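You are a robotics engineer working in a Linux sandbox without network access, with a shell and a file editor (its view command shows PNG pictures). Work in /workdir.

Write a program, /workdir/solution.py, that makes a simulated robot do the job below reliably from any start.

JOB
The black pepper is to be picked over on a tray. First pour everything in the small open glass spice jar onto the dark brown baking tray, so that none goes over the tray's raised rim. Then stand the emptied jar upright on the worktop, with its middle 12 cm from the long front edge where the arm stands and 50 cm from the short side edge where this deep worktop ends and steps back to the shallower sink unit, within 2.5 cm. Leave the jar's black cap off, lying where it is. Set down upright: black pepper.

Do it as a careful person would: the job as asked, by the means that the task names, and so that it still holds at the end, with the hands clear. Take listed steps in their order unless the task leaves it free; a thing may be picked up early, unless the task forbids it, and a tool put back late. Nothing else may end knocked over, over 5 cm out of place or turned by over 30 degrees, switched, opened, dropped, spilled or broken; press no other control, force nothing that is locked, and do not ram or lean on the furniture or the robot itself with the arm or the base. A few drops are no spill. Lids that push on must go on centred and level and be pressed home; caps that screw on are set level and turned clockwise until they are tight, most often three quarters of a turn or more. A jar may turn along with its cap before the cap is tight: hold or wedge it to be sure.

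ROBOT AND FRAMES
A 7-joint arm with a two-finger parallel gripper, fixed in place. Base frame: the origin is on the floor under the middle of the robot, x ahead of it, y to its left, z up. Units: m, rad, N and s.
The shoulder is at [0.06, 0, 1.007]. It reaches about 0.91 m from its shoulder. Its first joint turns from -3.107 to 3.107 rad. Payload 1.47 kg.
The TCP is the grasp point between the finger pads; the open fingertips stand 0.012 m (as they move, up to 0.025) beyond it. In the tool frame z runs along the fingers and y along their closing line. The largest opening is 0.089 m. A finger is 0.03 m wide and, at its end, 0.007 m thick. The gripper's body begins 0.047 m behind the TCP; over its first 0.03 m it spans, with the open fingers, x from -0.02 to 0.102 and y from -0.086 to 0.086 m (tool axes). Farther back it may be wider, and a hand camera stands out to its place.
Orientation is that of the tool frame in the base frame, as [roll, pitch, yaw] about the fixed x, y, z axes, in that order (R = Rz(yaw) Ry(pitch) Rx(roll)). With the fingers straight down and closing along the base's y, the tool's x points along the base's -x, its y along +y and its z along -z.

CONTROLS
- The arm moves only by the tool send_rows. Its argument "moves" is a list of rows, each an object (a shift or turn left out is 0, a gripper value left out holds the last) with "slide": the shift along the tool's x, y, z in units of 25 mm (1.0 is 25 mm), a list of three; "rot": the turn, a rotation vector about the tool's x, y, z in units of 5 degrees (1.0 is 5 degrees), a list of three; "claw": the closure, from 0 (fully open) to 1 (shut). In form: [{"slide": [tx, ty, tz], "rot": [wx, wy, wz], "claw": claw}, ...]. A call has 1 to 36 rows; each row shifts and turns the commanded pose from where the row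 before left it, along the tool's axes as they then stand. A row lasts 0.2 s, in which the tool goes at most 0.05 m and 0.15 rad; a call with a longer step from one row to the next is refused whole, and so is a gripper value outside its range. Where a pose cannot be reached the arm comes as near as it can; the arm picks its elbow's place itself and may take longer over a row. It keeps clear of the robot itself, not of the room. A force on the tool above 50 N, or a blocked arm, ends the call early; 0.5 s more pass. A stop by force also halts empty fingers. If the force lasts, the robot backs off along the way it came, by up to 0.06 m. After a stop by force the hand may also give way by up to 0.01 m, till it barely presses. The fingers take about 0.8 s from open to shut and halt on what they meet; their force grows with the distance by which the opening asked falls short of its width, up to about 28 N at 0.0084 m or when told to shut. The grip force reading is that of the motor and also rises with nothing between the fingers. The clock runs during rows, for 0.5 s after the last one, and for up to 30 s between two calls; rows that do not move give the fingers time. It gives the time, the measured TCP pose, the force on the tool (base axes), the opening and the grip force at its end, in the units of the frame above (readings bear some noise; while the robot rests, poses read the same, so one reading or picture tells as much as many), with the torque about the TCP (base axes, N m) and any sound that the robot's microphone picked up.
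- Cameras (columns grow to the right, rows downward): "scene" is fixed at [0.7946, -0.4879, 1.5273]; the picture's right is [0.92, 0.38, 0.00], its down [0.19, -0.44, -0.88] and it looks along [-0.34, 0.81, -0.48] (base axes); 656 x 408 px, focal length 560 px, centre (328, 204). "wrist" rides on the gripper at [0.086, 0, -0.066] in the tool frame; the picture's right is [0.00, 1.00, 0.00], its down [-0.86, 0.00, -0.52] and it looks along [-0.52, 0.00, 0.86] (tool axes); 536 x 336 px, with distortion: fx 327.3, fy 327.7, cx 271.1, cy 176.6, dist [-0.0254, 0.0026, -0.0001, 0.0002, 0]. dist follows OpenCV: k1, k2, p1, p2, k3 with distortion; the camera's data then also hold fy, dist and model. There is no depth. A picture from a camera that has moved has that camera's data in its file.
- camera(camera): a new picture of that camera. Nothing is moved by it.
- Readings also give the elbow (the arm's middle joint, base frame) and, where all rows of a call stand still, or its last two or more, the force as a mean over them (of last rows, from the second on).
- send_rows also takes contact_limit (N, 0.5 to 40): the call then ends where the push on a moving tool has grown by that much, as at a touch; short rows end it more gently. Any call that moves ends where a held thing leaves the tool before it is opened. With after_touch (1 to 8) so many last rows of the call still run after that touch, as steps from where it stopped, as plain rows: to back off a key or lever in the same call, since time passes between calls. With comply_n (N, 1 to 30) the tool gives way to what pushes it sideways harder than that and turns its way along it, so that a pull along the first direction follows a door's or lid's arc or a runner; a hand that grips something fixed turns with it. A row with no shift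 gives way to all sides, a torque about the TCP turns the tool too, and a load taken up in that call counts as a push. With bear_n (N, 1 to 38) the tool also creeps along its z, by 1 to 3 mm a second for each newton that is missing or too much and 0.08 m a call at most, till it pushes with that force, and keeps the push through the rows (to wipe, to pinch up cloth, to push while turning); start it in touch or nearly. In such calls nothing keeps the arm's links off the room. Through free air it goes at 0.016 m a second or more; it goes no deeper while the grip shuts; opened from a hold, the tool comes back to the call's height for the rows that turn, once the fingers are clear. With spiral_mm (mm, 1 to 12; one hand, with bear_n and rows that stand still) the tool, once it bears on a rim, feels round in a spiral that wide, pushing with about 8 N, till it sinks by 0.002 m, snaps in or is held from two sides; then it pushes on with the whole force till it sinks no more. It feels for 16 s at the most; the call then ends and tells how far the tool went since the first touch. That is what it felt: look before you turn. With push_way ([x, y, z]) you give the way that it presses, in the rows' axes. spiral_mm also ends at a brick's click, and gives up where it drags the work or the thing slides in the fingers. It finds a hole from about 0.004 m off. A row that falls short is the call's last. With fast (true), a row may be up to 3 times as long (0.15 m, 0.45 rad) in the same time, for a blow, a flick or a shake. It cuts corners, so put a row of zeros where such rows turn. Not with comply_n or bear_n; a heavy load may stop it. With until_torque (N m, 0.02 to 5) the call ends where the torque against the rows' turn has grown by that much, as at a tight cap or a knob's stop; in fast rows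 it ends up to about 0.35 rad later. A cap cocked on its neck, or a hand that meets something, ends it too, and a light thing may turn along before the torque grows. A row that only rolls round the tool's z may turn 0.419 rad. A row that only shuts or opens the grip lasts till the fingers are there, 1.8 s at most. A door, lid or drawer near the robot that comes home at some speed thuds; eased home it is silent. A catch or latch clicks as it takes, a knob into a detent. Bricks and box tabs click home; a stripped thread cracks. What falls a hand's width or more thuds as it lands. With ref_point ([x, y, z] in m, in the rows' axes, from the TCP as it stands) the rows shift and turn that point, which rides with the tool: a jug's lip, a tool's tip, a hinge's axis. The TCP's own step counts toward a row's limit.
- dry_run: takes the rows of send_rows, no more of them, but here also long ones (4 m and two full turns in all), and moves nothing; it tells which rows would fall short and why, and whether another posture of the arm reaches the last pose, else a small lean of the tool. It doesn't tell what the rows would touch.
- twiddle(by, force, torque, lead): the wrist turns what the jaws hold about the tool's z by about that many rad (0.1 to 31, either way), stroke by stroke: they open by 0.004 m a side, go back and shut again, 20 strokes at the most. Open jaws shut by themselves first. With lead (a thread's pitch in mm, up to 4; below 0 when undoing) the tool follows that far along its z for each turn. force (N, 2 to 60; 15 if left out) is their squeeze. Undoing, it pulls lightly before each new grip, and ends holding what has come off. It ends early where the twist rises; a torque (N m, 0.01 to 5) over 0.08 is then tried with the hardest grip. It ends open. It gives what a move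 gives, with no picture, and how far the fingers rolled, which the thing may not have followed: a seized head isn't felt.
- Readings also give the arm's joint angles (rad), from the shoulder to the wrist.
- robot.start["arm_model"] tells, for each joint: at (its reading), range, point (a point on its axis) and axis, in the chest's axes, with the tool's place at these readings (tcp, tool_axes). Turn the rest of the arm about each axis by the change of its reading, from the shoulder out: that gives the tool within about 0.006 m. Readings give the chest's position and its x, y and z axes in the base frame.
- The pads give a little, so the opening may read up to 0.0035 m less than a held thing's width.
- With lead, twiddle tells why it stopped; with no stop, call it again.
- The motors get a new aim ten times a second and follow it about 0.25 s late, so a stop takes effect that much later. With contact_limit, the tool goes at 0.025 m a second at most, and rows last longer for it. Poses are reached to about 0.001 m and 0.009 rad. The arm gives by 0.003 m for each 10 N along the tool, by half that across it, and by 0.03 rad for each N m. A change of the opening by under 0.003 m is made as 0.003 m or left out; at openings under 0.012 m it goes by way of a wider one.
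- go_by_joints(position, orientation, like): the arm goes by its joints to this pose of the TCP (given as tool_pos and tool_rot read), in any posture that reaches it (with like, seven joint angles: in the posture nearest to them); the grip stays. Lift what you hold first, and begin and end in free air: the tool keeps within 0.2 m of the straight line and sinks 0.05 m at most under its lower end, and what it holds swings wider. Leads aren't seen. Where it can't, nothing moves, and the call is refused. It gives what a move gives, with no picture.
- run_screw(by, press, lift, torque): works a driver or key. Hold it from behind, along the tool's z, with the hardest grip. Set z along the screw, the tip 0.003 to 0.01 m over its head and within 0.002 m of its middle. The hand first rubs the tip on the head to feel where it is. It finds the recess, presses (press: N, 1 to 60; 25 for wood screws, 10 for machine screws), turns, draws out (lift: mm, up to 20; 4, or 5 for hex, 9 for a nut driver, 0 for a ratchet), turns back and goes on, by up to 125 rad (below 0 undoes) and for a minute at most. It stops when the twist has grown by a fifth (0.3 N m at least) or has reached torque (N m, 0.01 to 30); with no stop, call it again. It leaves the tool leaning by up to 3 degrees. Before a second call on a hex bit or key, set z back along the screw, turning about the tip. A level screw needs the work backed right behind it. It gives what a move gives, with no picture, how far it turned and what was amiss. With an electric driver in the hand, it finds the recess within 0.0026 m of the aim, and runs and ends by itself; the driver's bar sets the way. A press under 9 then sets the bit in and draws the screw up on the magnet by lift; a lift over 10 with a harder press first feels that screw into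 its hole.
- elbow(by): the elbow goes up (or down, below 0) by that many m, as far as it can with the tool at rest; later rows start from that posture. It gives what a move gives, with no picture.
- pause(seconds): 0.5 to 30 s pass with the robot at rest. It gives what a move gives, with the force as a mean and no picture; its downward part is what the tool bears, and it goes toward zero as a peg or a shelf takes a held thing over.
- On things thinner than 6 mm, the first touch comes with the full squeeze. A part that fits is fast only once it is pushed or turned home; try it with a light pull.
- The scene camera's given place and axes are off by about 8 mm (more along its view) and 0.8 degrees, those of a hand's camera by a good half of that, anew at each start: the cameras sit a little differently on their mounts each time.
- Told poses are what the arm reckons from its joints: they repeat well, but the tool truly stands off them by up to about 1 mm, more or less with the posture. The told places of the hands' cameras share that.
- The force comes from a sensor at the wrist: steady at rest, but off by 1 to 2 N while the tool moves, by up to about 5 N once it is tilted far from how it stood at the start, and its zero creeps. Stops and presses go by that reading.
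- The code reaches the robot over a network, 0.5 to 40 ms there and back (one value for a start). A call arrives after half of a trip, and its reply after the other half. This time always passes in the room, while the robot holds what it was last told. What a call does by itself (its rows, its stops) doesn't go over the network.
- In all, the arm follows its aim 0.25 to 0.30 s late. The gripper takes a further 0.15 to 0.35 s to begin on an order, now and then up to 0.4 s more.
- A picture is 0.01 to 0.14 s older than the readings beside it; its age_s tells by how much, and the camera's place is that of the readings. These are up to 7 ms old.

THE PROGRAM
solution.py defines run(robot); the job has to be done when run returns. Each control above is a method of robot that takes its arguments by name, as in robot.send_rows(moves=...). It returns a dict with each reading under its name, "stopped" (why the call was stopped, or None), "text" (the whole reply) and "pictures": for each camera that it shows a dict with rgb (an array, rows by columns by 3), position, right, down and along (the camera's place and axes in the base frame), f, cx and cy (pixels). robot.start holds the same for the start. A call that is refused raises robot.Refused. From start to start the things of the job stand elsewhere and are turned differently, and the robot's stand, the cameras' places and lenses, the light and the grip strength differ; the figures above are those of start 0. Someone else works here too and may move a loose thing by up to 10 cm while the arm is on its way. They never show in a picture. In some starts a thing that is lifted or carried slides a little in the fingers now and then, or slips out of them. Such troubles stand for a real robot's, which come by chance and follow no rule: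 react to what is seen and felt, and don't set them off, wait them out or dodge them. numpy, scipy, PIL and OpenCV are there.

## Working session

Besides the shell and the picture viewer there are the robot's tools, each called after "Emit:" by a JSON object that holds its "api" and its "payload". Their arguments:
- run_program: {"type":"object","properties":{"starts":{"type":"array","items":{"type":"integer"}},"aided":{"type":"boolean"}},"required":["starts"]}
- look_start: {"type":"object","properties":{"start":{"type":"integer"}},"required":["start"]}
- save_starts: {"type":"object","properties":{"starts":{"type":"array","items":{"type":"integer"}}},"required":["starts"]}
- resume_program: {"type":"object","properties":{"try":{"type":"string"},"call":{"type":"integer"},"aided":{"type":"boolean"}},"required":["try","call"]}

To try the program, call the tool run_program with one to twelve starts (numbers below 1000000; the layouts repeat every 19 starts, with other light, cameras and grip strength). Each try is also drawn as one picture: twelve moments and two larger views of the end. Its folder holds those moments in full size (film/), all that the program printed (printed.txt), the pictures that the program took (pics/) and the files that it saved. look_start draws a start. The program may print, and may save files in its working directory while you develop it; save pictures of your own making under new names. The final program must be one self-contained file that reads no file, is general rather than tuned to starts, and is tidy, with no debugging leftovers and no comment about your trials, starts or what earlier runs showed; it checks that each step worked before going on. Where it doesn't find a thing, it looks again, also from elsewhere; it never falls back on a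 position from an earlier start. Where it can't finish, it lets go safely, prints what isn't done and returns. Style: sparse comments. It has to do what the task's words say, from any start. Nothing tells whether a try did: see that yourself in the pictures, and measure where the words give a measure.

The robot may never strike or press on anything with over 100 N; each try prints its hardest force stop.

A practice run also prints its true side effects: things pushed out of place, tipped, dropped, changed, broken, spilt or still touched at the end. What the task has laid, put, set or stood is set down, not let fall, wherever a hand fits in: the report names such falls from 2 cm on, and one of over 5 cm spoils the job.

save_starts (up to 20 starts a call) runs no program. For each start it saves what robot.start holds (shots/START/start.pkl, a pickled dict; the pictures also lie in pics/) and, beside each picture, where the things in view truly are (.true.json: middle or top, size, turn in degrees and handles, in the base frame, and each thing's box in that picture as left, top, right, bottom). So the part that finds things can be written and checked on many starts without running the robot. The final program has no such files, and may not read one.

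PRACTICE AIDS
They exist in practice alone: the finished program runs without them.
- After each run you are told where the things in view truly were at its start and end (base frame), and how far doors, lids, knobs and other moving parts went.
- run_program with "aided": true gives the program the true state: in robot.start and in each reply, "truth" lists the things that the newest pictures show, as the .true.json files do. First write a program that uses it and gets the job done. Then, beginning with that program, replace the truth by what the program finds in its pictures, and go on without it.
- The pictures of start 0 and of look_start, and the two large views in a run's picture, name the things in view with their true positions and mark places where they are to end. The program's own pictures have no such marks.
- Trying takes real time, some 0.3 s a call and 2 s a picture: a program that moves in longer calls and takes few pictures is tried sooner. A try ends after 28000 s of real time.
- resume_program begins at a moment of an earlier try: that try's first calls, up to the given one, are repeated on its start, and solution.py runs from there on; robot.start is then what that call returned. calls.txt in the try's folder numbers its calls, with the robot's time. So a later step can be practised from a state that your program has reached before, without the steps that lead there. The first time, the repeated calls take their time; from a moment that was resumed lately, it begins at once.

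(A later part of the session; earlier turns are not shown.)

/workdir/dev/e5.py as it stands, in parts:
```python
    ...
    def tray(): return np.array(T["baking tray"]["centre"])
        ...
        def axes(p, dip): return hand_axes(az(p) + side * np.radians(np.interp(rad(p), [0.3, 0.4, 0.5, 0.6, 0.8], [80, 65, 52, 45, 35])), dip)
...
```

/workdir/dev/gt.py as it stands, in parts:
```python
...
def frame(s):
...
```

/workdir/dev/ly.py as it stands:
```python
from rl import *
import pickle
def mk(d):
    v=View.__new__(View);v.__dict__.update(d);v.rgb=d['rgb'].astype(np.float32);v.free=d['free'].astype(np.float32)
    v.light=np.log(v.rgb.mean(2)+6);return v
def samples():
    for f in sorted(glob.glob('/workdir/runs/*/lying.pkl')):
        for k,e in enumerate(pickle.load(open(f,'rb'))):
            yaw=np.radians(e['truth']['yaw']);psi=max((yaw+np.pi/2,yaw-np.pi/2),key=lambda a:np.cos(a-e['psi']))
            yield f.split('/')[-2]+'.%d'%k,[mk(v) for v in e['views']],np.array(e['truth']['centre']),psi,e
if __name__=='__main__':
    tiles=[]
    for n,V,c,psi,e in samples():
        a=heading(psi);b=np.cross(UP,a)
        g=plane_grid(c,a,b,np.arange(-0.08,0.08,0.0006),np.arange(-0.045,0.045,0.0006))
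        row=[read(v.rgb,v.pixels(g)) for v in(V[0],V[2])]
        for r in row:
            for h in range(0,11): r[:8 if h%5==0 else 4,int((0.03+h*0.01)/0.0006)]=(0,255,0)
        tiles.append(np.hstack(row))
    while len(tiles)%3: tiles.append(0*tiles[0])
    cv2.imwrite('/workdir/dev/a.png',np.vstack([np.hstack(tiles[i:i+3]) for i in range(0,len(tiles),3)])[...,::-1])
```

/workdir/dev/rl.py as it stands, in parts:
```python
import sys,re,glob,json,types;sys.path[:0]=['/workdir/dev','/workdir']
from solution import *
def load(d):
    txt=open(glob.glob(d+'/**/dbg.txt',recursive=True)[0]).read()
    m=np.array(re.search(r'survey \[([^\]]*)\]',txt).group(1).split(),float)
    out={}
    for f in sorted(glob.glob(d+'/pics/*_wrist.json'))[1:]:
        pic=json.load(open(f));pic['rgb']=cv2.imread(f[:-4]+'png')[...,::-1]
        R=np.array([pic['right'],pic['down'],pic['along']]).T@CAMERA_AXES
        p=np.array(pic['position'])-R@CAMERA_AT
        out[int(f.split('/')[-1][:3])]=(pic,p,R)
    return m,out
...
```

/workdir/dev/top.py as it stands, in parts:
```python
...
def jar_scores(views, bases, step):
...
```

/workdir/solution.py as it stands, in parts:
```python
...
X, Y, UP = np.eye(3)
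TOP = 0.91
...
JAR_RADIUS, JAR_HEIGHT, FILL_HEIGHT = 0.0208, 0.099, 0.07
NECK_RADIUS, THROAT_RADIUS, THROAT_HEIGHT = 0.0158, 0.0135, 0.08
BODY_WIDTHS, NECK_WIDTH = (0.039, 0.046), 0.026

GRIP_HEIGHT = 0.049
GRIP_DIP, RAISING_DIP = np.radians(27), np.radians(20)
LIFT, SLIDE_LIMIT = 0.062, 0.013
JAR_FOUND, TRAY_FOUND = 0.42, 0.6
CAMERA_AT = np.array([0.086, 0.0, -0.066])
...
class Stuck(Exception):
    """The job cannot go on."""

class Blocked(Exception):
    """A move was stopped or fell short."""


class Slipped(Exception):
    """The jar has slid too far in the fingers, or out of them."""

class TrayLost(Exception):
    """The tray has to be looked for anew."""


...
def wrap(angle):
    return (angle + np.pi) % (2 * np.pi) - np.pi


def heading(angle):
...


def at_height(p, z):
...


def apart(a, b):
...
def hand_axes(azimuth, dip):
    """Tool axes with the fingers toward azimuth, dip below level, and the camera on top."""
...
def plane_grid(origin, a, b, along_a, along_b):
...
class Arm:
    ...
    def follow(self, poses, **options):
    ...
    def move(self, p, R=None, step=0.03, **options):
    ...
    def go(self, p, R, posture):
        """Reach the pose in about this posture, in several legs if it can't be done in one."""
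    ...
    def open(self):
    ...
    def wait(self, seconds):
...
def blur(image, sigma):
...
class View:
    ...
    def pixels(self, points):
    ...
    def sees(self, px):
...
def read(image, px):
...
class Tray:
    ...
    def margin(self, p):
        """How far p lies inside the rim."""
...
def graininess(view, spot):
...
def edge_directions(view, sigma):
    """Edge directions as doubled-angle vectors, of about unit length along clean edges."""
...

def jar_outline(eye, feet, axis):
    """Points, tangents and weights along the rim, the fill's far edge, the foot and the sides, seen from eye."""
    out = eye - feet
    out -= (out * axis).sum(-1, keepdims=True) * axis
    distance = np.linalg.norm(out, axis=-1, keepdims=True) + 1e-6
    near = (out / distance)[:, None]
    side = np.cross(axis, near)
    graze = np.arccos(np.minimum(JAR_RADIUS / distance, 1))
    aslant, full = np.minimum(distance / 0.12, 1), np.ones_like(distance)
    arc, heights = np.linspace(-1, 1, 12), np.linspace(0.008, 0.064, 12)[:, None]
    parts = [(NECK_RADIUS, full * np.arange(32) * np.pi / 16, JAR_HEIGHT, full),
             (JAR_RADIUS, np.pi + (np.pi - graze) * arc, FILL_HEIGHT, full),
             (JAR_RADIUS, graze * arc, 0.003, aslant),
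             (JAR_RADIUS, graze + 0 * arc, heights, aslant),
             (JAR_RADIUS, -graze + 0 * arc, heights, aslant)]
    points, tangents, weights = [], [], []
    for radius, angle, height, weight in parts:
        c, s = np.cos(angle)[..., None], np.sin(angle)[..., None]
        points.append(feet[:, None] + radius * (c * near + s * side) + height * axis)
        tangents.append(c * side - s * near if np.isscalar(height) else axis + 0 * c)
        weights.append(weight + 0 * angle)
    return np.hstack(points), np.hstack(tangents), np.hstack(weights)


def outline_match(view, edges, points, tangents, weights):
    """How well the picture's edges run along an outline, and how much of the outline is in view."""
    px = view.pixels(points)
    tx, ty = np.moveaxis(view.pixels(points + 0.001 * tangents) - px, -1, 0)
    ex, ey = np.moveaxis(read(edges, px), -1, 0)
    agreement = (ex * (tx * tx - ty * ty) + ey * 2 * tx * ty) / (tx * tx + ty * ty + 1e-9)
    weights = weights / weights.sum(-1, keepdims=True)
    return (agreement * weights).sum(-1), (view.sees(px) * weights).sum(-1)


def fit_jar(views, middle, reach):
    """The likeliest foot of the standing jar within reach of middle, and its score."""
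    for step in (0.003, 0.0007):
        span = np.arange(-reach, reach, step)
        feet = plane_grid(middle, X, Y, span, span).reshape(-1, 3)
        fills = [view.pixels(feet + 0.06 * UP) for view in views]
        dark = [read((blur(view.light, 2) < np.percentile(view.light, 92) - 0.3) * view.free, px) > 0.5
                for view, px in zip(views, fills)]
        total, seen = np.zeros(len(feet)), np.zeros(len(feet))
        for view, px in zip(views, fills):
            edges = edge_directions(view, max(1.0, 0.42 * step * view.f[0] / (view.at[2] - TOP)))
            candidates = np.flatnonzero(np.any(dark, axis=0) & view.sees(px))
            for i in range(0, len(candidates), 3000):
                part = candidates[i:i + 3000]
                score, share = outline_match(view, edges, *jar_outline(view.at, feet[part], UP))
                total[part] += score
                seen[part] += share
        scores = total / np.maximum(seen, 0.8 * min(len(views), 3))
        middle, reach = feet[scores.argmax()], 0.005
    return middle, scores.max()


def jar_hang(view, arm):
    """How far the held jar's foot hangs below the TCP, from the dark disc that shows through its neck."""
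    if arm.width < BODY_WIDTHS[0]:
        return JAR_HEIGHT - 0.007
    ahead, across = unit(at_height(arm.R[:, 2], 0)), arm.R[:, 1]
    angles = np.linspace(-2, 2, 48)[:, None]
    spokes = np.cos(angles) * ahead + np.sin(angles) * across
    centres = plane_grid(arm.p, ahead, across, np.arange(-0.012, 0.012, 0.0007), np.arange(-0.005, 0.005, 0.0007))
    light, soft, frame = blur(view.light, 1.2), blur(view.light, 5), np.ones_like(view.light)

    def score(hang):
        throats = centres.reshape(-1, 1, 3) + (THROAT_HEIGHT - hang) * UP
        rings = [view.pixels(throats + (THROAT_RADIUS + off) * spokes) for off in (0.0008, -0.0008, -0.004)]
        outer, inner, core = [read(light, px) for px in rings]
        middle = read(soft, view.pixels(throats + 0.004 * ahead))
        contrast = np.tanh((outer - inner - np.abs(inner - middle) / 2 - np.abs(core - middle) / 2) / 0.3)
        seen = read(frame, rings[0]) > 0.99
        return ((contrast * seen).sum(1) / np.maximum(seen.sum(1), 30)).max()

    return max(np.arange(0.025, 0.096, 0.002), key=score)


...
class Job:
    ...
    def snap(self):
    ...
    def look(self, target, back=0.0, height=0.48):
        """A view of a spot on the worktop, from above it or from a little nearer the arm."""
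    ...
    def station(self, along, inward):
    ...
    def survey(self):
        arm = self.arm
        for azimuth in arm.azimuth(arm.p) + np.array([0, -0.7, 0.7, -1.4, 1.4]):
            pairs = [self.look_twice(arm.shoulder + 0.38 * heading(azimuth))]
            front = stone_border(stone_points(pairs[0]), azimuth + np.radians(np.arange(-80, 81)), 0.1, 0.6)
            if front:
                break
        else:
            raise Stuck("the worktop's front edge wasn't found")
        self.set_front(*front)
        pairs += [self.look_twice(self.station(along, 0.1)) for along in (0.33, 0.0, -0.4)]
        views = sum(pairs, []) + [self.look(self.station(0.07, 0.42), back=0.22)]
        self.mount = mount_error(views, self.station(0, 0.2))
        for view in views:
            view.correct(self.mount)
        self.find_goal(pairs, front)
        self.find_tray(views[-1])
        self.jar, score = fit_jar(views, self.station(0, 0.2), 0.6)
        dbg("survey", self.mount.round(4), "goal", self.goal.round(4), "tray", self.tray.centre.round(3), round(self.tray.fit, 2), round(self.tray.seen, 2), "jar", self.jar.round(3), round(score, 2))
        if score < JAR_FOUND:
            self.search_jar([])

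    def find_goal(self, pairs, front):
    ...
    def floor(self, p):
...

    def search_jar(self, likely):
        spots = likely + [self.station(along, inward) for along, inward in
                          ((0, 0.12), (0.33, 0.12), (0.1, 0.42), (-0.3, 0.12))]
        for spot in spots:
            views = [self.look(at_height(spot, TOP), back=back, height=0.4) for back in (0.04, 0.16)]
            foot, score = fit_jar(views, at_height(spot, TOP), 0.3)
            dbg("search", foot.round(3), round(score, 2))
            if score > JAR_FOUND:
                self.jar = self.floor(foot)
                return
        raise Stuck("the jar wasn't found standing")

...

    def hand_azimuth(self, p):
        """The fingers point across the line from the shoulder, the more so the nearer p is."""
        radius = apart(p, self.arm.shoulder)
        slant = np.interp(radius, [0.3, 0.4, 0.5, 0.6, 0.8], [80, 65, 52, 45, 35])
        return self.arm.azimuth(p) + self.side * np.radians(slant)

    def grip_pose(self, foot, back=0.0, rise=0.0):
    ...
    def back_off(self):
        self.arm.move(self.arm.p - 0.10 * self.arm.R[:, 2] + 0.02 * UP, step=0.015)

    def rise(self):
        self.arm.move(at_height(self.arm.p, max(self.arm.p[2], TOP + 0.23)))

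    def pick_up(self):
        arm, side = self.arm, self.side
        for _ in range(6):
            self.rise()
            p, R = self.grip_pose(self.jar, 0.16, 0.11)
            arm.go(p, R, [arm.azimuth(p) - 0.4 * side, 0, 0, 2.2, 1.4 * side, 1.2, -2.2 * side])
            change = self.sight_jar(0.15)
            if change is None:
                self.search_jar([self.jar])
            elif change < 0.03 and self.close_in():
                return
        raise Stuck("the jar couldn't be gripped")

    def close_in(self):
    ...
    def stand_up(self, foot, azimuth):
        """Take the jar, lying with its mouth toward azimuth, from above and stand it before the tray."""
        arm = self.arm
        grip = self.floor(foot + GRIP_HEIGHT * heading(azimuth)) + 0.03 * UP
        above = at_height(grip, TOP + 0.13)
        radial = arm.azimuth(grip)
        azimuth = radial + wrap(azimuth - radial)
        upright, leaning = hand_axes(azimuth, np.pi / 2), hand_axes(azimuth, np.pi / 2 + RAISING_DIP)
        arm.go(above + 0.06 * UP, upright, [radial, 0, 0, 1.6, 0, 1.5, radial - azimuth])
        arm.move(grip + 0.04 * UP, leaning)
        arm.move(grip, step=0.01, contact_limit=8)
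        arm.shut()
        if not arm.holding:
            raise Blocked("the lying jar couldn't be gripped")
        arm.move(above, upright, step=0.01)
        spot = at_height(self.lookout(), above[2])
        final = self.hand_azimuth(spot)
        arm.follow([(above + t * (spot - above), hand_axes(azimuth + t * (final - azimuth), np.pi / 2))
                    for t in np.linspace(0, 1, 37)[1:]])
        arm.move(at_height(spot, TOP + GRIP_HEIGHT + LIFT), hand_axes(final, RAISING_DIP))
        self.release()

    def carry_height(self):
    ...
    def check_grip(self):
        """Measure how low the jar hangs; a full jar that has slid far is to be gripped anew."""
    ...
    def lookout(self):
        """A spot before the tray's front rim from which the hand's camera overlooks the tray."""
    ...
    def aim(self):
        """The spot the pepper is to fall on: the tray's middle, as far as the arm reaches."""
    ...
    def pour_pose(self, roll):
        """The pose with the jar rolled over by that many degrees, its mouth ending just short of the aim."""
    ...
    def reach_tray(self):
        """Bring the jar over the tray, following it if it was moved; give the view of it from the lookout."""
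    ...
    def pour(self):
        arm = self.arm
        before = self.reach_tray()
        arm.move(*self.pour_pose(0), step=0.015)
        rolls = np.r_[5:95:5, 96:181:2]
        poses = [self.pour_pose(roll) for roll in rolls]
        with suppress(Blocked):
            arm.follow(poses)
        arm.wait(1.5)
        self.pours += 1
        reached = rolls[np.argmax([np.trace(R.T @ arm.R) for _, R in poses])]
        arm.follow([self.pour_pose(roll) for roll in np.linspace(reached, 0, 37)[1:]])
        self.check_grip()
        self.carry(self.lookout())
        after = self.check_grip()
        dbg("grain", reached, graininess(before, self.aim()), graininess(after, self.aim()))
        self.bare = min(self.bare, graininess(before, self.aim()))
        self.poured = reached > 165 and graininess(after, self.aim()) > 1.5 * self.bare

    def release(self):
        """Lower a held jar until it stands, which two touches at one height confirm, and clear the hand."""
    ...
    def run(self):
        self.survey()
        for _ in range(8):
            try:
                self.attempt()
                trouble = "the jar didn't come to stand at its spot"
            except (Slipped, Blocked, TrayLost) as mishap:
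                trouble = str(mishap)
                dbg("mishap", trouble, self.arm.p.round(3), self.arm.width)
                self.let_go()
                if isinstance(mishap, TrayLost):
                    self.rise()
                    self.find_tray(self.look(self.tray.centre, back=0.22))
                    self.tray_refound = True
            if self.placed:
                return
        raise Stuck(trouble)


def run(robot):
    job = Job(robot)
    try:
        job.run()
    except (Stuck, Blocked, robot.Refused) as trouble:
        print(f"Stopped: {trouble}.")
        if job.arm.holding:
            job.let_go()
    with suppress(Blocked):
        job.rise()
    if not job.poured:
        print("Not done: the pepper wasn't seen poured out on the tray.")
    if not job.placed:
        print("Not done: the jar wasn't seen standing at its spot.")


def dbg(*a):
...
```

View /workdir/dev/a.png

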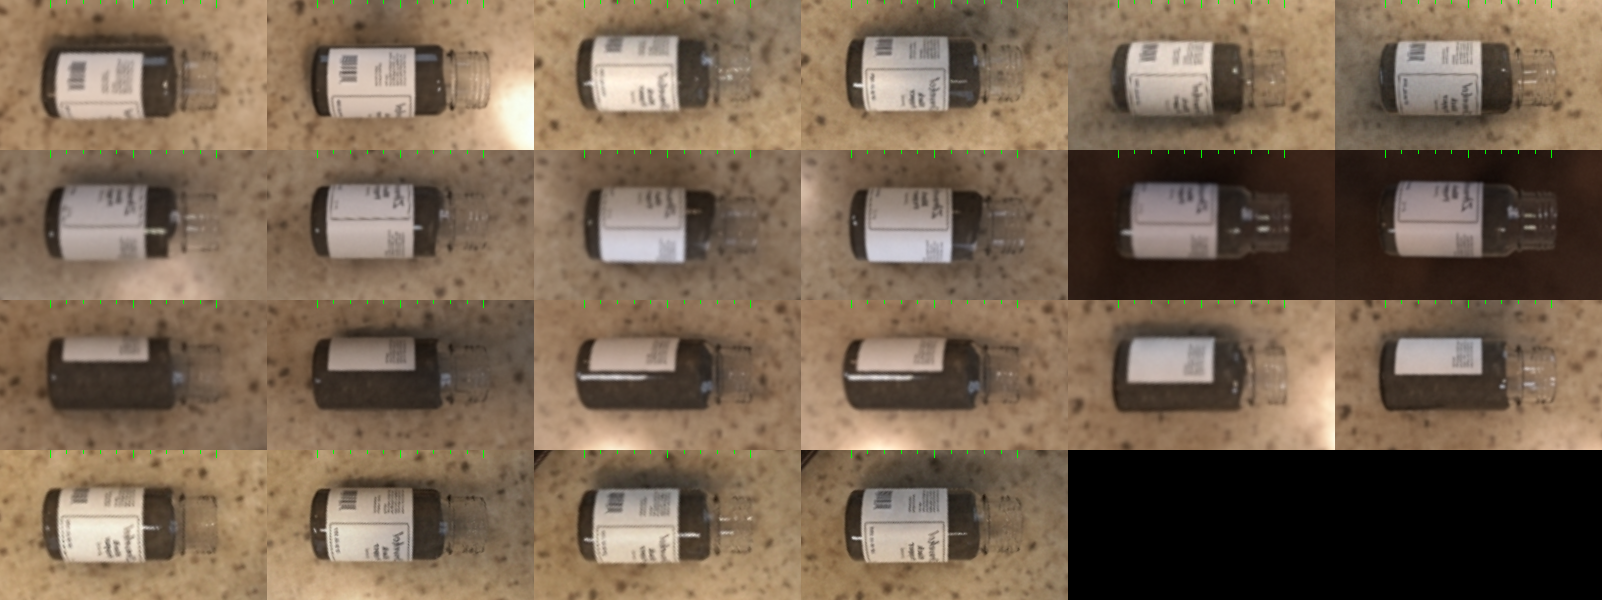

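```bash
cd /workdir && python3 - <<'E'
s=open('/workdir/solution.py').read()
def rep(a,b):
    global s
    assert s.count(a)==1,(s.count(a),a)
    s=s.replace(a,b)
a=s.index('def jar_outline(');b=s.index('def outline_match(')
s=s[:a]+'''def jar_outline(eye, feet, axis):
    """Points, tangents and weights along the edges that the jar, standing or lying, shows to the eye."""
    out = eye - feet
    out -= (out * axis).sum(-1, keepdims=True) * axis
    distance = np.linalg.norm(out, axis=-1, keepdims=True) + 1e-6
    near = (out / distance)[:, None]
    side = np.cross(axis, near)
    graze = np.arccos(np.minimum(JAR_RADIUS / distance, 1))
    aslant, full = np.minimum(distance / 0.12, 1), np.ones_like(distance)
    arc, heights = np.linspace(-1, 1, 12), np.linspace(0.008, 0.064, 12)[:, None]
    parts = [(JAR_RADIUS, sign * graze + 0 * arc, heights, aslant) for sign in (-1, 1)]
    if axis[2]:
        parts += [(NECK_RADIUS, full * np.arange(32) * np.pi / 16, JAR_HEIGHT, full),
                  (JAR_RADIUS, np.pi + (np.pi - graze) * arc, FILL_HEIGHT, full),
                  (JAR_RADIUS, graze * arc, 0.003, aslant)]
    else:
        parts += [(JAR_RADIUS, full * arc, height, full) for height in BAND_HEIGHTS]
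        parts += [(NECK_RADIUS, sign * graze + np.zeros(6), np.linspace(0.08, 0.097, 6)[:, None], full) for sign in (-1, 1)]
    points, tangents, weights = [], [], []
    for radius, angle, height, weight in parts:
        c, s = np.cos(angle)[..., None], np.sin(angle)[..., None]
        points.append(feet[:, None] + radius * (c * near + s * side) + height * axis)
        tangents.append(c * side - s * near if np.isscalar(height) else axis + 0 * c)
        weights.append(weight + 0 * angle)
    return np.hstack(points), np.hstack(tangents), np.hstack(weights)


'''+s[b:]
a=s.index('def fit_jar(');b=s.index('def jar_hang(')
s=s[:a]+'''def jar_scores(views, middle, reach, step, axes):
    """Candidate feet around middle and, for each direction of the jar's axis, how well they fit the views."""
    span = np.arange(-reach, reach, step)
    feet = plane_grid(middle, X, Y, span, span).reshape(-1, 3)
    edges = [edge_directions(view, max(1.0, 0.42 * step * view.f[0] / (view.at[2] - TOP))) for view in views]
    shades = [(blur(view.light, 2) < np.percentile(view.light, 92) - 0.3) * view.free for view in views]
    total, seen = np.zeros((2, len(axes), len(feet)))
    for k, axis in enumerate(axes):
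        fills = [view.pixels(feet + 0.062 * axis) for view in views]
        dark = np.any([read(shade, px) > 0.5 for shade, px in zip(shades, fills)], axis=0)
        for view, edge, px in zip(views, edges, fills):
            candidates = np.flatnonzero(dark & view.sees(px))
            for i in range(0, len(candidates), 3000):
                part = candidates[i:i + 3000]
                score, share = outline_match(view, edge, *jar_outline(view.at, feet[part], axis))
                total[k, part] += score
                seen[k, part] += share
    return feet, total / np.maximum(seen, 0.8 * min(len(views), 3))


def fit_jar(views, middle, reach):
    """The likeliest foot of the standing jar within reach of middle, and its score."""
    for step in (0.003, 0.0007):
        feet, scores = jar_scores(views, middle, reach, step, [UP])
        middle, reach = feet[scores.argmax()], 0.005
    return middle, scores.max()


def fit_lying_jar(views, middle, reach):
    """The likeliest foot of the lying jar within reach of middle, the azimuth of its mouth, and its score."""
    middle, azimuths = middle + JAR_RADIUS * UP, np.radians(np.arange(0, 360, 10))
    for step in (0.004, 0.001):
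        feet, scores = jar_scores(views, middle, reach, step, [heading(azimuth) for azimuth in azimuths])
        k, i = np.unravel_index(scores.argmax(), scores.shape)
        middle, azimuth, reach = feet[i], azimuths[k], 0.008
        azimuths = azimuth + np.radians(np.arange(-8, 9, 2))
    return middle, azimuth, scores.max()


'''+s[b:]
rep("BODY_WIDTHS, NECK_WIDTH","BAND_HEIGHTS = (0.001, 0.009, 0.056, 0.072)  # foot, label's edges, top of the dark body\nBODY_WIDTHS, NECK_WIDTH")
open('/workdir/solution.py','w').write(s)
E
cat > dev/t14.py <<'E'
from ly import *
import time
for n,V,c,psi,e in samples():
    out=n
    for W,mid,reach in((V[:2],at_height(e['spot'],TOP),0.25),(V[2:],at_height(c,TOP),0.12)):
        t=time.time();f,az,q=fit_lying_jar(W,mid,reach);dt=time.time()-t
        C=f+0.05*heading(az)
        feet,sc=jar_scores(W,at_height(c+0.03*heading(psi),f[2]),0.03,0.001,[heading(psi+np.pi)])
        out+=' | err %2.0f ang %4.0f q%.2f flip %.2f stand %.2f %.1fs'%(1e3*apart(C,c),np.degrees(wrap(az-psi)),q,sc.max(),fit_jar(W,mid,reach)[1],dt)
    print(out)
E
cd dev && python3 t14.py
```

```text
015_start13.0 | err  5 ang    1 q0.57 flip 0.34 stand 0.31 7.8s | err  4 ang   -1 q0.63 flip 0.43 stand 0.31 1.1s
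015_start14.0 | err  2 ang   -1 q0.53 flip 0.39 stand 0.27 8.9s | err  1 ang    1 q0.51 flip 0.33 stand 0.23 1.4s
015_start14.1 | err  2 ang   -1 q0.55 flip 0.37 stand 0.22 10.6s | err  2 ang    1 q0.52 flip 0.36 stand 0.19 1.2s
015_start3.0 | err  2 ang    2 q0.57 flip 0.36 stand 0.23 6.6s | err  2 ang    2 q0.59 flip 0.32 stand 0.17 0.6s
015_start3.1 | err  3 ang    2 q0.59 flip 0.35 stand 0.34 6.4s | err  3 ang    2 q0.54 flip 0.30 stand 0.16 0.9s
015_start3.2 | err  3 ang    0 q0.57 flip 0.37 stand 0.16 11.4s | err  5 ang    0 q0.52 flip 0.31 stand 0.22 1.9s
015_start5.0 | err  1 ang    0 q0.45 flip 0.33 stand 0.25 4.5s | err  0 ang    2 q0.51 flip 0.36 stand 0.30 1.0s
015_start5.1 | err  2 ang   -1 q0.50 flip 0.35 stand 0.32 6.2s | err  3 ang   -1 q0.49 flip 0.36 stand 0.31 0.6s
015_start5.2 | err  1 ang    2 q0.52 flip 0.35 stand 0.26 5.4s | err  2 ang    0 q0.52 flip 0.36 stand 0.34 0.9s
015_start9.0 | err  0 ang    1 q0.52 flip 0.31 stand 0.28 6.7s | err  0 ang    1 q0.52 flip 0.33 stand 0.24 1.1s
015_start9.1 | err  1 ang    0 q0.52 flip 0.36 stand 0.29 8.1s | err  0 ang    2 q0.48 flip 0.33 stand 0.26 1.3s
```

```bash
cd /workdir && cat > dev/t15.py <<'E'
from rl import *
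import gt
from multiprocessing import Pool
def one(d):
    s=int(d.split('start')[1]);m,P=load(d);c,u,v=gt.frame(s);E=list(P.values());out=d[-12:]
    for idx in((2,3),(4,5),(6,7),(8,)):
        W=[view(E[i],m,False) for i in idx];al=W[0].axes[2];mid=W[0].at+al*(TOP-W[0].at[2])/al[2]
        f,az,q=fit_lying_jar(W,mid,0.25);g,qs=fit_jar(W,mid,0.25)
        out+=' | %.2f (%.2f %.2f) st %.2f'%(q,(f[:2]-c)@u,(f[:2]-c)@v,qs)
    return out
cv2.setNumThreads(1)
with Pool(4) as p:
    for o in p.map(one,sorted(glob.glob('/workdir/runs/013*'))): print(o)
d='/workdir/runs/014_start72';m,P=load(d);E=list(P.values())[-10:]
for i in range(0,10,2):
    W=[view(e,m,False) for e in E[i:i+2]];al=W[0].axes[2];mid=W[0].at+al*(TOP-W[0].at[2])/al[2]
    print(fit_lying_jar(W,mid,0.25))
E
cd dev && nproc && time OMP_NUM_THREADS=1 python3 t15.py
```

```text
2
/013_start72 | 0.27 (0.75 0.32) st 0.22 | 0.31 (0.41 0.30) st 0.64 | 0.25 (-0.03 0.34) st 0.27 | 0.34 (0.41 0.30) st 0.29
/013_start73 | 0.34 (0.89 0.01) st 0.56 | 0.33 (0.39 0.33) st 0.25 | 0.28 (-0.02 0.24) st 0.25 | 0.39 (0.39 0.33) st 0.28
/013_start74 | 0.30 (0.75 0.31) st 0.23 | 0.25 (0.46 0.08) st 0.65 | 0.25 (-0.00 0.18) st 0.27 | 0.35 (0.53 0.58) st 0.25
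/013_start75 | 0.35 (0.73 0.31) st 0.63 | 0.32 (0.31 0.33) st 0.64 | 0.26 (0.02 0.37) st 0.29 | 0.37 (0.40 0.56) st 0.32
/013_start76 | 0.31 (0.74 0.20) st 0.59 | 0.36 (0.31 0.32) st 0.30 | 0.25 (-0.23 -0.01) st 0.29 | 0.41 (0.31 0.33) st 0.32
/013_start77 | 0.31 (0.73 -0.02) st 0.53 | 0.26 (0.31 0.14) st 0.27 | 0.25 (0.26 0.30) st 0.45 | 0.35 (0.74 0.65) st 0.29
/013_start78 | 0.32 (0.80 0.27) st 0.31 | 0.30 (0.47 0.30) st 0.61 | 0.25 (0.02 0.37) st 0.29 | 0.31 (0.48 0.57) st 0.22
/013_start79 | 0.31 (0.75 0.30) st 0.60 | 0.40 (0.37 -0.09) st 0.68 | 0.31 (-0.01 0.19) st 0.25 | 0.37 (0.41 0.55) st 0.29
/013_start80 | 0.29 (0.80 0.34) st 0.31 | 0.33 (0.63 0.32) st 0.59 | 0.38 (-0.01 0.24) st 0.43 | 0.36 (0.80 0.57) st 0.35
/013_start81 | 0.35 (0.60 0.26) st 0.60 | 0.33 (0.51 -0.02) st 0.68 | 0.25 (0.00 0.29) st 0.30 | 0.35 (0.67 0.53) st 0.38
/013_start82 | 0.31 (0.81 0.37) st 0.25 | 0.35 (0.64 0.27) st 0.66 | 0.33 (-0.02 0.30) st 0.36 | 0.40 (0.61 0.69) st 0.26
/013_start83 | 0.34 (0.83 0.42) st 0.62 | 0.33 (0.36 0.27) st 0.25 | 0.29 (-0.02 0.19) st 0.29 | 0.40 (0.61 0.68) st 0.34
(array([0.45861626, 0.19598429, 0.9308    ]), np.float64(5.235987755982989), np.float64(0.49447524789086744))
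(array([0.49166314, 0.13819695, 0.9308    ]), np.float64(2.0943951023931953), np.float64(0.39491195957539504))
(array([0.45746393, 0.19554905, 0.9308    ]), np.float64(5.270894341022875), np.float64(0.4012400484740889))
(array([0.47980306, 0.44259873, 0.9308    ]), np.float64(5.410520681182422), np.float64(0.34494780845818157))
(array([-0.04154677,  0.55109481,  0.9308    ]), np.float64(3.979350694547071), np.float64(0.2707757354651989))
real	4m17.213s
user	6m44.299s
sys	1m6.345s
```

```bash
cd /workdir && python3 - <<'E'
s=open('/workdir/solution.py').read()
def rep(a,b):
    global s
    assert s.count(a)==1,(s.count(a),a)
    s=s.replace(a,b)
a=s.index('    def search_jar(');b=s.index('    def hand_azimuth(')
s=s[:a]+'''    def credible(self, foot, score):
        """The dark jar shows less against the tray, where it is believed only near its last place."""
        return score > (0.3 if self.tray.margin(foot) > 0 and apart(foot, self.jar) < 0.03 else JAR_FOUND)

    def search_jar(self, likely):
        """Look over the worktop until the jar shows, and stand it up if it lies."""
        stations = ((0, 0.12), (0.33, 0.12), (0.1, 0.42), (-0.3, 0.12))
        best, best_score = None, 0.0
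        for spot in likely + [self.station(*station) for station in stations]:
            spot = at_height(spot, TOP)
            views = [self.look(spot, back=back, height=0.4) for back in (0.04, 0.16)]
            foot, score = fit_jar(views, spot, 0.3)
            dbg("search", foot.round(3), round(score, 2))
            if score > best_score and self.credible(foot, score):
                best, best_score = foot, score
            if best_score > 0.5:
                break
            lying = self.sight_lying_jar(views, spot)
            if lying:
                return self.stand_up(*lying)
        if best is None:
            raise Stuck("the jar wasn't found")
        self.jar = self.floor(best)

    def sight_lying_jar(self, views, spot):
        """The foot and azimuth of the jar if closer looks show it lying at rest, else None."""
        foot, azimuth, score = fit_lying_jar(views, spot, 0.25)
        dbg("lying", foot.round(3), round(np.degrees(azimuth)), round(score, 2))
        for _ in range(3):
            if score < 0.37:
                break
            last, middle = foot, self.floor(foot + JAR_HEIGHT / 2 * heading(azimuth))
            foot, azimuth, score = fit_lying_jar([self.look(middle, height=0.3)], middle, 0.15)
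            dbg("lying", foot.round(3), round(np.degrees(azimuth)), round(score, 2))
            if score > JAR_FOUND and apart(foot, last) < 0.01:
                return foot, azimuth
        return None

    def sight_jar(self, reach):
        """Update the jar's place from a new picture; tell how far it changed, or None if it isn't seen."""
        foot, score = fit_jar([self.snap()], self.floor(self.jar), reach)
        dbg("sight", foot.round(4), round(score, 2))
        if not self.credible(foot, score):
            return None
        change, self.jar = apart(foot, self.jar), self.floor(foot)
        return change

'''+s[b:]
rep('''        self.arm.move(self.arm.p - 0.10 * self.arm.R[:, 2] + 0.02 * UP, step=0.015)
''','''        with suppress(Blocked):
            self.arm.move(self.arm.p - 0.10 * self.arm.R[:, 2] + 0.02 * UP, step=0.015)
''')
rep('''        self.arm.move(at_height(self.arm.p, max(self.arm.p[2], TOP + 0.23)))
''','''        with suppress(Blocked):
            self.arm.move(at_height(self.arm.p, max(self.arm.p[2], TOP + 0.23)))
''')
rep('''        for _ in range(6):
            self.rise()
''','''        for tries in range(6):
            self.rise()
''')
rep('''            if change is None:
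                self.search_jar([self.jar])
            elif change < 0.03 and self.close_in():
                return
''','''            if change is not None and change < 0.03 and self.close_in():
                return
            if change is None or tries % 2:
                self.rise()
                self.search_jar([self.jar])
''')
rep('''        grip = self.floor(foot + GRIP_HEIGHT * heading(azimuth)) + 0.03 * UP
        above = at_height(grip, TOP + 0.13)
''','''        grip = self.floor(foot + 0.057 * heading(azimuth)) + 0.029 * UP
        above = at_height(grip, TOP + 0.12)
''')
rep("arm.go(above + 0.06 * UP, upright","arm.go(above + 0.03 * UP, upright")
rep("arm.move(grip + 0.04 * UP, leaning)","arm.move(grip + 0.035 * UP, leaning)")
rep("arm.move(at_height(spot, TOP + GRIP_HEIGHT + LIFT), hand_axes(final, RAISING_DIP))","arm.move(at_height(spot, TOP + 0.09), hand_axes(final, RAISING_DIP))")
rep("np.radians(27), np.radians(20)","np.radians(27), np.radians(16)")
rep('''        with suppress(Blocked):
            self.release()
''','''        self.release()
''')
rep('''    with suppress(Blocked):
        job.rise()
''','''    job.rise()
''')
rep('''        self.survey()
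        for _ in range(8):''','''        self.survey()
        for _ in range(8):''')
rep('''        if score < JAR_FOUND:
            self.search_jar([])
''','''        if score < JAR_FOUND:
            self.search_jar([])
''')
open('/workdir/solution.py','w').write(s)
E
sed -n '/^class Job/,$p' solution.py
```

```text
class Job:
    def __init__(self, robot):
        self.robot, self.arm = robot, Arm(robot)
        self.mount = np.zeros(6)
        self.hang = GRIP_HEIGHT
        self.regrips = self.pours = 0
        self.bare = np.inf
        self.tray_refound = self.poured = self.placed = False

    def snap(self):
        reply = self.robot.camera(camera="wrist")
        return View(reply["pictures"]["wrist"], self.arm, self.mount)

    def look(self, target, back=0.0, height=0.48):
        """A view of a spot on the worktop, from above it or from a little nearer the arm."""
        arm = self.arm
        azimuth = min((arm.azimuth(target) + 2) % (2 * np.pi) - 2, MAST_AZIMUTH)
        radius = np.clip((target - arm.shoulder) @ heading(azimuth) - back, 0.32, 0.6)
        eye = arm.shoulder + radius * heading(azimuth) + height * UP
        along, right = unit(target - eye), heading(azimuth - np.pi / 2)
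        right = unit(right - (right @ along) * along)
        R = np.column_stack([right, np.cross(along, right), along]) @ CAMERA_AXES
        try:
            arm.go(eye - R @ CAMERA_AT, R, [azimuth, -0.3, 0, 1.3, 0, 1.3, 0])
        except Blocked:
            pass
        return self.snap()

    def look_twice(self, target):
        first, arm = self.look(target), self.arm
        try:
            arm.move(arm.p + 0.05 * arm.R[:, 1] + 0.035 * heading(arm.azimuth(arm.p)))
        except Blocked:
            pass
        return [first, self.snap()]

    def station(self, along, inward):
        return self.front + along * self.along + inward * self.inward

    def set_front(self, angle, offset):
        self.inward, self.along = heading(angle), heading(angle - np.pi / 2)
        self.front = self.arm.shoulder + (offset - self.arm.shoulder @ self.inward) * self.inward

    def survey(self):
        arm = self.arm
        for azimuth in arm.azimuth(arm.p) + np.array([0, -0.7, 0.7, -1.4, 1.4]):
            pairs = [self.look_twice(arm.shoulder + 0.38 * heading(azimuth))]
            front = stone_border(stone_points(pairs[0]), azimuth + np.radians(np.arange(-80, 81)), 0.1, 0.6)
            if front:
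                break
        else:
            raise Stuck("the worktop's front edge wasn't found")
        self.set_front(*front)
        pairs += [self.look_twice(self.station(along, 0.1)) for along in (0.33, 0.0, -0.4)]
        views = sum(pairs, []) + [self.look(self.station(0.07, 0.42), back=0.22)]
        self.mount = mount_error(views, self.station(0, 0.2))
        for view in views:
            view.correct(self.mount)
        self.find_goal(pairs, front)
        self.find_tray(views[-1])
        self.jar, score = fit_jar(views, self.station(0, 0.2), 0.6)
        dbg("survey", self.mount.round(4), "goal", self.goal.round(4), "tray", self.tray.centre.round(3), round(self.tray.fit, 2), round(self.tray.seen, 2), "jar", self.jar.round(3), round(score, 2))
        if score < JAR_FOUND:
            self.search_jar([])

    def find_goal(self, pairs, front):
        points = np.vstack([stone_points(pair) for pair in pairs])
        angles = front[0] + np.radians(np.arange(-8, 8.1, 0.2))
        front = stone_border(points, angles, front[1] - 0.08, front[1] + 0.08)
        if not front:
            raise Stuck("the worktop's front edge wasn't found")
        self.set_front(*front)
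        for farther in (-0.6, -0.25, -0.8, None):
            depth = (points[:, :2] - self.front[:2]) @ self.inward[:2]
            side = stone_border(points[(depth > 0.02) & (depth < 0.22)], [front[0] - np.pi / 2], -1.2, 0.2)
            if side:
                break
            if farther is None:
                raise Stuck("the worktop's side edge wasn't found")
            pairs.append(self.look_twice(self.station(farther, 0.12)))
            points = np.vstack([points, stone_points(pairs[-1])])
        corner, views = self.station(side[1] - self.front @ self.along, 0), sum(pairs, [])
        from_side = FROM_SIDE + edge_offset(views, corner, self.inward, self.along, 0.02, 0.22)
        from_front = FROM_FRONT + edge_offset(views, corner, self.along, self.inward, 0.25, 0.75)
        self.goal = corner + from_side * self.along + from_front * self.inward
        self.side = 1 if self.arm.azimuth(self.goal) > 0 else -1

    def find_tray(self, view):
        views = [view]
        for elsewhere in ((-0.25, 0.4), (0.35, 0.4), (0, 0.2), (0, 0.55), None):
            tray = Tray(views, self.station(0, 0.35), 0.55, np.radians(np.arange(0, 180, 4)))
            if tray.fit > TRAY_FOUND and tray.seen > 0.75:
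                self.tray = tray.refit(views)
                return
            if elsewhere:
                glimpsed = tray.fit > TRAY_FOUND and tray.seen > 0.15
                views.append(self.look(tray.centre if glimpsed else self.station(*elsewhere), back=0.22))
        raise Stuck("the tray wasn't found")

    def floor(self, p):
        return at_height(p, TOP + TRAY_FLOOR * (self.tray.margin(p) > 0))

    def credible(self, foot, score):
        """The dark jar shows less against the tray, where it is believed only near its last place."""
        return score > (0.3 if self.tray.margin(foot) > 0 and apart(foot, self.jar) < 0.03 else JAR_FOUND)

    def search_jar(self, likely):
        """Look over the worktop until the jar shows, and stand it up if it lies."""
        stations = ((0, 0.12), (0.33, 0.12), (0.1, 0.42), (-0.3, 0.12))
        best, best_score = None, 0.0
        for spot in likely + [self.station(*station) for station in stations]:
            spot = at_height(spot, TOP)
            views = [self.look(spot, back=back, height=0.4) for back in (0.04, 0.16)]
            foot, score = fit_jar(views, spot, 0.3)
            dbg("search", foot.round(3), round(score, 2))
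            if score > best_score and self.credible(foot, score):
                best, best_score = foot, score
            if best_score > 0.5:
                break
            lying = self.sight_lying_jar(views, spot)
            if lying:
                return self.stand_up(*lying)
        if best is None:
            raise Stuck("the jar wasn't found")
        self.jar = self.floor(best)

    def sight_lying_jar(self, views, spot):
        """The foot and azimuth of the jar if closer looks show it lying at rest, else None."""
        foot, azimuth, score = fit_lying_jar(views, spot, 0.25)
        dbg("lying", foot.round(3), round(np.degrees(azimuth)), round(score, 2))
        for _ in range(3):
            if score < 0.37:
                break
            last, middle = foot, self.floor(foot + JAR_HEIGHT / 2 * heading(azimuth))
            foot, azimuth, score = fit_lying_jar([self.look(middle, height=0.3)], middle, 0.15)
            dbg("lying", foot.round(3), round(np.degrees(azimuth)), round(score, 2))
            if score > JAR_FOUND and apart(foot, last) < 0.01:
                return foot, azimuth
        return None

    def sight_jar(self, reach):
        """Update the jar's place from a new picture; tell how far it changed, or None if it isn't seen."""
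        foot, score = fit_jar([self.snap()], self.floor(self.jar), reach)
        dbg("sight", foot.round(4), round(score, 2))
        if not self.credible(foot, score):
            return None
        change, self.jar = apart(foot, self.jar), self.floor(foot)
        return change

    def hand_azimuth(self, p):
        """The fingers point across the line from the shoulder, the more so the nearer p is."""
        radius = apart(p, self.arm.shoulder)
        slant = np.interp(radius, [0.3, 0.4, 0.5, 0.6, 0.8], [80, 65, 52, 45, 35])
        return self.arm.azimuth(p) + self.side * np.radians(slant)

    def grip_pose(self, foot, back=0.0, rise=0.0):
        R = hand_axes(self.hand_azimuth(foot), GRIP_DIP)
        return foot + (GRIP_HEIGHT + rise) * UP - back * R[:, 2], R

    def back_off(self):
        with suppress(Blocked):
            self.arm.move(self.arm.p - 0.10 * self.arm.R[:, 2] + 0.02 * UP, step=0.015)

    def rise(self):
        with suppress(Blocked):
            self.arm.move(at_height(self.arm.p, max(self.arm.p[2], TOP + 0.23)))

    def pick_up(self):
        arm, side = self.arm, self.side
        for tries in range(6):
            self.rise()
            p, R = self.grip_pose(self.jar, 0.16, 0.11)
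            arm.go(p, R, [arm.azimuth(p) - 0.4 * side, 0, 0, 2.2, 1.4 * side, 1.2, -2.2 * side])
            change = self.sight_jar(0.15)
            if change is not None and change < 0.03 and self.close_in():
                return
            if change is None or tries % 2:
                self.rise()
                self.search_jar([self.jar])
        raise Stuck("the jar couldn't be gripped")

    def close_in(self):
        arm = self.arm
        arm.move(*self.grip_pose(self.jar, 0.10, 0.02))
        change = self.sight_jar(0.13)
        if change is None or change > 0.015:
            return False
        arm.move(*self.grip_pose(self.jar, 0.05), step=0.015)
        change = self.sight_jar(0.02)
        if change is not None and change < 0.01:
            arm.move(*self.grip_pose(self.jar), step=0.01, contact_limit=8)
            arm.shut()
            if arm.holding:
                return True
            arm.open()
        self.back_off()
        return False

    def stand_up(self, foot, azimuth):
        """Take the jar, lying with its mouth toward azimuth, from above and stand it before the tray."""
        arm = self.arm
        grip = self.floor(foot + 0.057 * heading(azimuth)) + 0.029 * UP
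        above = at_height(grip, TOP + 0.12)
        radial = arm.azimuth(grip)
        azimuth = radial + wrap(azimuth - radial)
        upright, leaning = hand_axes(azimuth, np.pi / 2), hand_axes(azimuth, np.pi / 2 + RAISING_DIP)
        arm.go(above + 0.03 * UP, upright, [radial, 0, 0, 1.6, 0, 1.5, radial - azimuth])
        arm.move(grip + 0.035 * UP, leaning)
        arm.move(grip, step=0.01, contact_limit=8)
        arm.shut()
        if not arm.holding:
            raise Blocked("the lying jar couldn't be gripped")
        arm.move(above, upright, step=0.01)
        spot = at_height(self.lookout(), above[2])
        final = self.hand_azimuth(spot)
        arm.follow([(above + t * (spot - above), hand_axes(azimuth + t * (final - azimuth), np.pi / 2))
                    for t in np.linspace(0, 1, 37)[1:]])
        arm.move(at_height(spot, TOP + 0.09), hand_axes(final, RAISING_DIP))
        self.release()

    def carry_height(self):
        return TOP + max(GRIP_HEIGHT, self.hang - SLIDE_LIMIT) + LIFT

    def carry(self, spot):
        arm, z = self.arm, self.carry_height()
        if abs(arm.p[2] - z) > 0.003:
            arm.move(at_height(arm.p, z), step=0.01)
        p, R = self.grip_pose(spot)
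        arm.move(at_height(p, z), R, step=0.015)

    def check_grip(self):
        """Measure how low the jar hangs; a full jar that has slid far is to be gripped anew."""
        view = self.snap()
        self.hang = jar_hang(view, self.arm)
        dbg("hang", round(self.hang, 3), self.arm.p.round(3), self.arm.width)
        slid = self.hang > GRIP_HEIGHT + SLIDE_LIMIT and self.regrips < 2 and self.tray.margin(self.arm.p) < 0
        if not self.pours and (slid or self.arm.width < BODY_WIDTHS[0]):
            self.regrips += 1
            raise Slipped("the jar slid down in the fingers")
        return view

    def lookout(self):
        """A spot before the tray's front rim from which the hand's camera overlooks the tray."""
        axes = turn(UP, self.tray.yaw)[:, :2]
        local = np.clip(-0.21 * heading(self.hand_azimuth(self.tray.centre)) @ axes,
                        0.04 - TRAY_SIZE / 2, TRAY_SIZE / 2 - 0.04)
        depth = self.inward @ axes
        k = np.abs(depth).argmax()
        local[k] = -np.sign(depth[k]) * (TRAY_SIZE[k] / 2 + 0.06)
        return self.tray.centre + axes @ local

    def aim(self):
        """The spot the pepper is to fall on: the tray's middle, as far as the arm reaches."""
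        centre = self.tray.centre
        return centre - max(0, apart(centre, self.arm.shoulder) - 0.78) * heading(self.arm.azimuth(centre))

    def pour_pose(self, roll):
        """The pose with the jar rolled over by that many degrees, its mouth ending just short of the aim."""
        aim = self.aim()

        def attitude(degrees):
            R = hand_axes(self.hand_azimuth(aim), np.interp(degrees, [0, 70, 150, 180], [GRIP_DIP, 0.1, 0.1, -0.09]))
            return turn(R[:, 2], self.side * np.radians(degrees)) @ R

        mouth = at_height(attitude(135) @ attitude(0).T @ UP, 0)
        R = attitude(roll)
        z = max(np.interp(roll, [0, 60], [self.carry_height(), TOP + GRIP_HEIGHT + LIFT]),
                TOP + TRAY_RIM + 0.008 - (HAND_CORNERS @ R[2]).min())
        return at_height(aim - (JAR_HEIGHT - self.hang) * mouth - 0.025 * unit(mouth), z), R

    def reach_tray(self):
        """Bring the jar over the tray, following it if it was moved; give the view of it from the lookout."""
        confirmed = 0
        for _ in range(5):
            self.carry(self.lookout())
            view = self.check_grip()
            tray = self.tray.refit([view])
            dbg("tray", tray.centre.round(3), round(tray.fit, 2), round(tray.seen, 2))
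            if tray.fit < 0.4 and not self.tray_refound:
                break
            if tray.fit >= 0.4 and apart(tray.centre, self.tray.centre) > 0.03:
                self.tray = tray
                continue
            confirmed += 1
            self.arm.move(*self.pour_pose(0), step=0.015)
            tray = self.tray.refit([self.check_grip()])
            dbg("over", tray.centre.round(3), round(tray.fit, 2), round(tray.seen, 2))
            if confirmed > 1 or apart(tray.centre, self.tray.centre) < 0.04:
                return view
        raise TrayLost("the tray's place stayed uncertain")

    def pour(self):
        arm = self.arm
        before = self.reach_tray()
        arm.move(*self.pour_pose(0), step=0.015)
        rolls = np.r_[5:95:5, 96:181:2]
        poses = [self.pour_pose(roll) for roll in rolls]
        with suppress(Blocked):
            arm.follow(poses)
        arm.wait(1.5)
        self.pours += 1
        reached = rolls[np.argmax([np.trace(R.T @ arm.R) for _, R in poses])]
        arm.follow([self.pour_pose(roll) for roll in np.linspace(reached, 0, 37)[1:]])
        self.check_grip()
        self.carry(self.lookout())
        after = self.check_grip()
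        dbg("grain", reached, graininess(before, self.aim()), graininess(after, self.aim()))
        self.bare = min(self.bare, graininess(before, self.aim()))
        self.poured = reached > 165 and graininess(after, self.aim()) > 1.5 * self.bare

    def release(self):
        """Lower a held jar until it stands, which two touches at one height confirm, and clear the hand."""
        arm = self.arm
        with suppress(Slipped):
            for _ in range(4):
                height = arm.p[2]
                if not (arm.holding and arm.touch_down(TOP + 0.03)) or height - arm.p[2] < 0.003:
                    break
        dbg("down", arm.p.round(4), arm.width)
        if arm.width < 0.08:
            self.jar = self.floor(arm.p)
            arm.open()
        self.back_off()

    def let_go(self):
        """Stand a held jar on flat ground, away from the rim and the pepper, and clear the hand."""
        margin = self.tray.margin(self.arm.p)
        with suppress(Blocked, Slipped):
            if self.arm.holding and margin > -0.025 and (self.pours or margin < 0.03):
                self.carry(self.lookout())
        self.release()

    def attempt(self):
        arm = self.arm
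        self.pick_up()
        self.hang = GRIP_HEIGHT
        arm.move(at_height(arm.p, self.carry_height()), step=0.01)
        self.check_grip()
        while not self.poured and self.pours < 2:
            self.pour()
        self.carry(self.goal)
        self.release()
        self.placed = self.sight_jar(0.06) is not None and apart(self.jar, self.goal) < 0.012

    def run(self):
        self.survey()
        for _ in range(8):
            try:
                self.attempt()
                trouble = "the jar didn't come to stand at its spot"
            except (Slipped, Blocked, TrayLost) as mishap:
                trouble = str(mishap)
                dbg("mishap", trouble, self.arm.p.round(3), self.arm.width)
                self.let_go()
                if isinstance(mishap, TrayLost):
                    self.rise()
                    self.find_tray(self.look(self.tray.centre, back=0.22))
                    self.tray_refound = True
            if self.placed:
                return
        raise Stuck(trouble)


def run(robot):
    job = Job(robot)
    try:
        job.run()
    except (Stuck, Blocked, robot.Refused) as trouble:
        print(f"Stopped: {trouble}.")
        if job.arm.holding:
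            job.let_go()
    job.rise()
    if not job.poured:
        print("Not done: the pepper wasn't seen poured out on the tray.")
    if not job.placed:
        print("Not done: the jar wasn't seen standing at its spot.")


def dbg(*a):
    print(*a, file=open("dbg.txt", "a"))
```

```bash
cd /workdir && python3 - <<'E'
s=open('/workdir/solution.py').read()
def rep(a,b):
    global s
    assert s.count(a)==1,(s.count(a),a)
    s=s.replace(a,b)
rep('''class Blocked(Exception):
    """A move was stopped or fell short."""


class Slipped(Exception):''','''class Mishap(Exception):
    """A step went wrong and can be tried anew."""


class Blocked(Mishap):
    """A move was stopped or fell short."""


class Slipped(Mishap):''')
rep("class TrayLost(Exception):","class TrayLost(Mishap):")
rep("except (Slipped, Blocked, TrayLost) as mishap:","except Mishap as mishap:")
rep("except (Stuck, Blocked, robot.Refused) as trouble:","except (Stuck, Mishap, robot.Refused) as trouble:")
rep("with suppress(Blocked, Slipped):","with suppress(Mishap):")
rep('''        try:
            arm.go(eye - R @ CAMERA_AT, R, [azimuth, -0.3, 0, 1.3, 0, 1.3, 0])
        except Blocked:
            pass
''','''        with suppress(Blocked):
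            arm.go(eye - R @ CAMERA_AT, R, [azimuth, -0.3, 0, 1.3, 0, 1.3, 0])
''')
rep('''        try:
            arm.move(arm.p + 0.05 * arm.R[:, 1] + 0.035 * heading(arm.azimuth(arm.p)))
        except Blocked:
            pass
''','''        with suppress(Blocked):
            arm.move(arm.p + 0.05 * arm.R[:, 1] + 0.035 * heading(arm.azimuth(arm.p)))
''')
rep("LIFT, SLIDE_LIMIT = 0.062, 0.013","OVER_TOP, OVER_RIM = 0.03, 0.062  # how high the jar's foot is carried\nSLIDE_LIMIT = 0.013")
a=s.index('    def carry_height(self):');b=s.index('    def check_grip(')
s=s[:a]+'''    def carry_height(self, clearance):
        return TOP + max(GRIP_HEIGHT, self.hang - SLIDE_LIMIT) + clearance

    def lift(self, clearance):
        z = self.carry_height(clearance)
        if abs(self.arm.p[2] - z) > 0.003:
            self.arm.move(at_height(self.arm.p, z), step=0.01)

    def carry(self, spot):
        """Bring the jar over the spot, no higher than the way there asks for."""
        arm = self.arm
        past_rim = max(self.tray.margin(p) for p in np.linspace(arm.p, spot, 30)) > -0.03
        self.lift(OVER_RIM if past_rim else OVER_TOP)
        p, R = self.grip_pose(spot)
        arm.move(at_height(p, arm.p[2]), R, step=0.015)

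'''+s[b:]
rep("[self.carry_height(), TOP + GRIP_HEIGHT + LIFT]","[self.carry_height(OVER_RIM), TOP + GRIP_HEIGHT + OVER_RIM]")
rep('''            self.carry(self.lookout())
            view = self.check_grip()
''','''            self.carry(self.lookout())
            self.lift(OVER_RIM)
            view = self.check_grip()
''')
rep('''        before = self.reach_tray()
        arm.move(*self.pour_pose(0), step=0.015)
        rolls = np.r_[5:95:5, 96:181:2]
        poses = [self.pour_pose(roll) for roll in rolls]
        with suppress(Blocked):
            arm.follow(poses)
        arm.wait(1.5)
        self.pours += 1
''','''        self.bare = min(self.bare, graininess(self.reach_tray(), self.aim()))
        rolls = np.r_[0:95:5, 96:181:2]
        poses = [self.pour_pose(roll) for roll in rolls]
        arm.move(*poses[0], step=0.015)
        self.pours += 1
        with suppress(Blocked):
            arm.follow(poses[1:])
        arm.wait(1.5)
''')
rep('''        dbg("grain", reached, graininess(before, self.aim()), graininess(after, self.aim()))
        self.bare = min(self.bare, graininess(before, self.aim()))
''','''        dbg("grain", reached, self.bare, graininess(after, self.aim()))
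''')
rep('''        arm = self.arm
        self.pick_up()
        self.hang = GRIP_HEIGHT
        arm.move(at_height(arm.p, self.carry_height()), step=0.01)
''','''        self.pick_up()
        self.hang = GRIP_HEIGHT
        self.lift(OVER_TOP)
''')
rep("self.pours < 2","self.pours < 3")
open('/workdir/solution.py','w').write(s)
E
grep -n "LIFT" solution.py; python3 -c "import solution"
```

```text
(no output)
```

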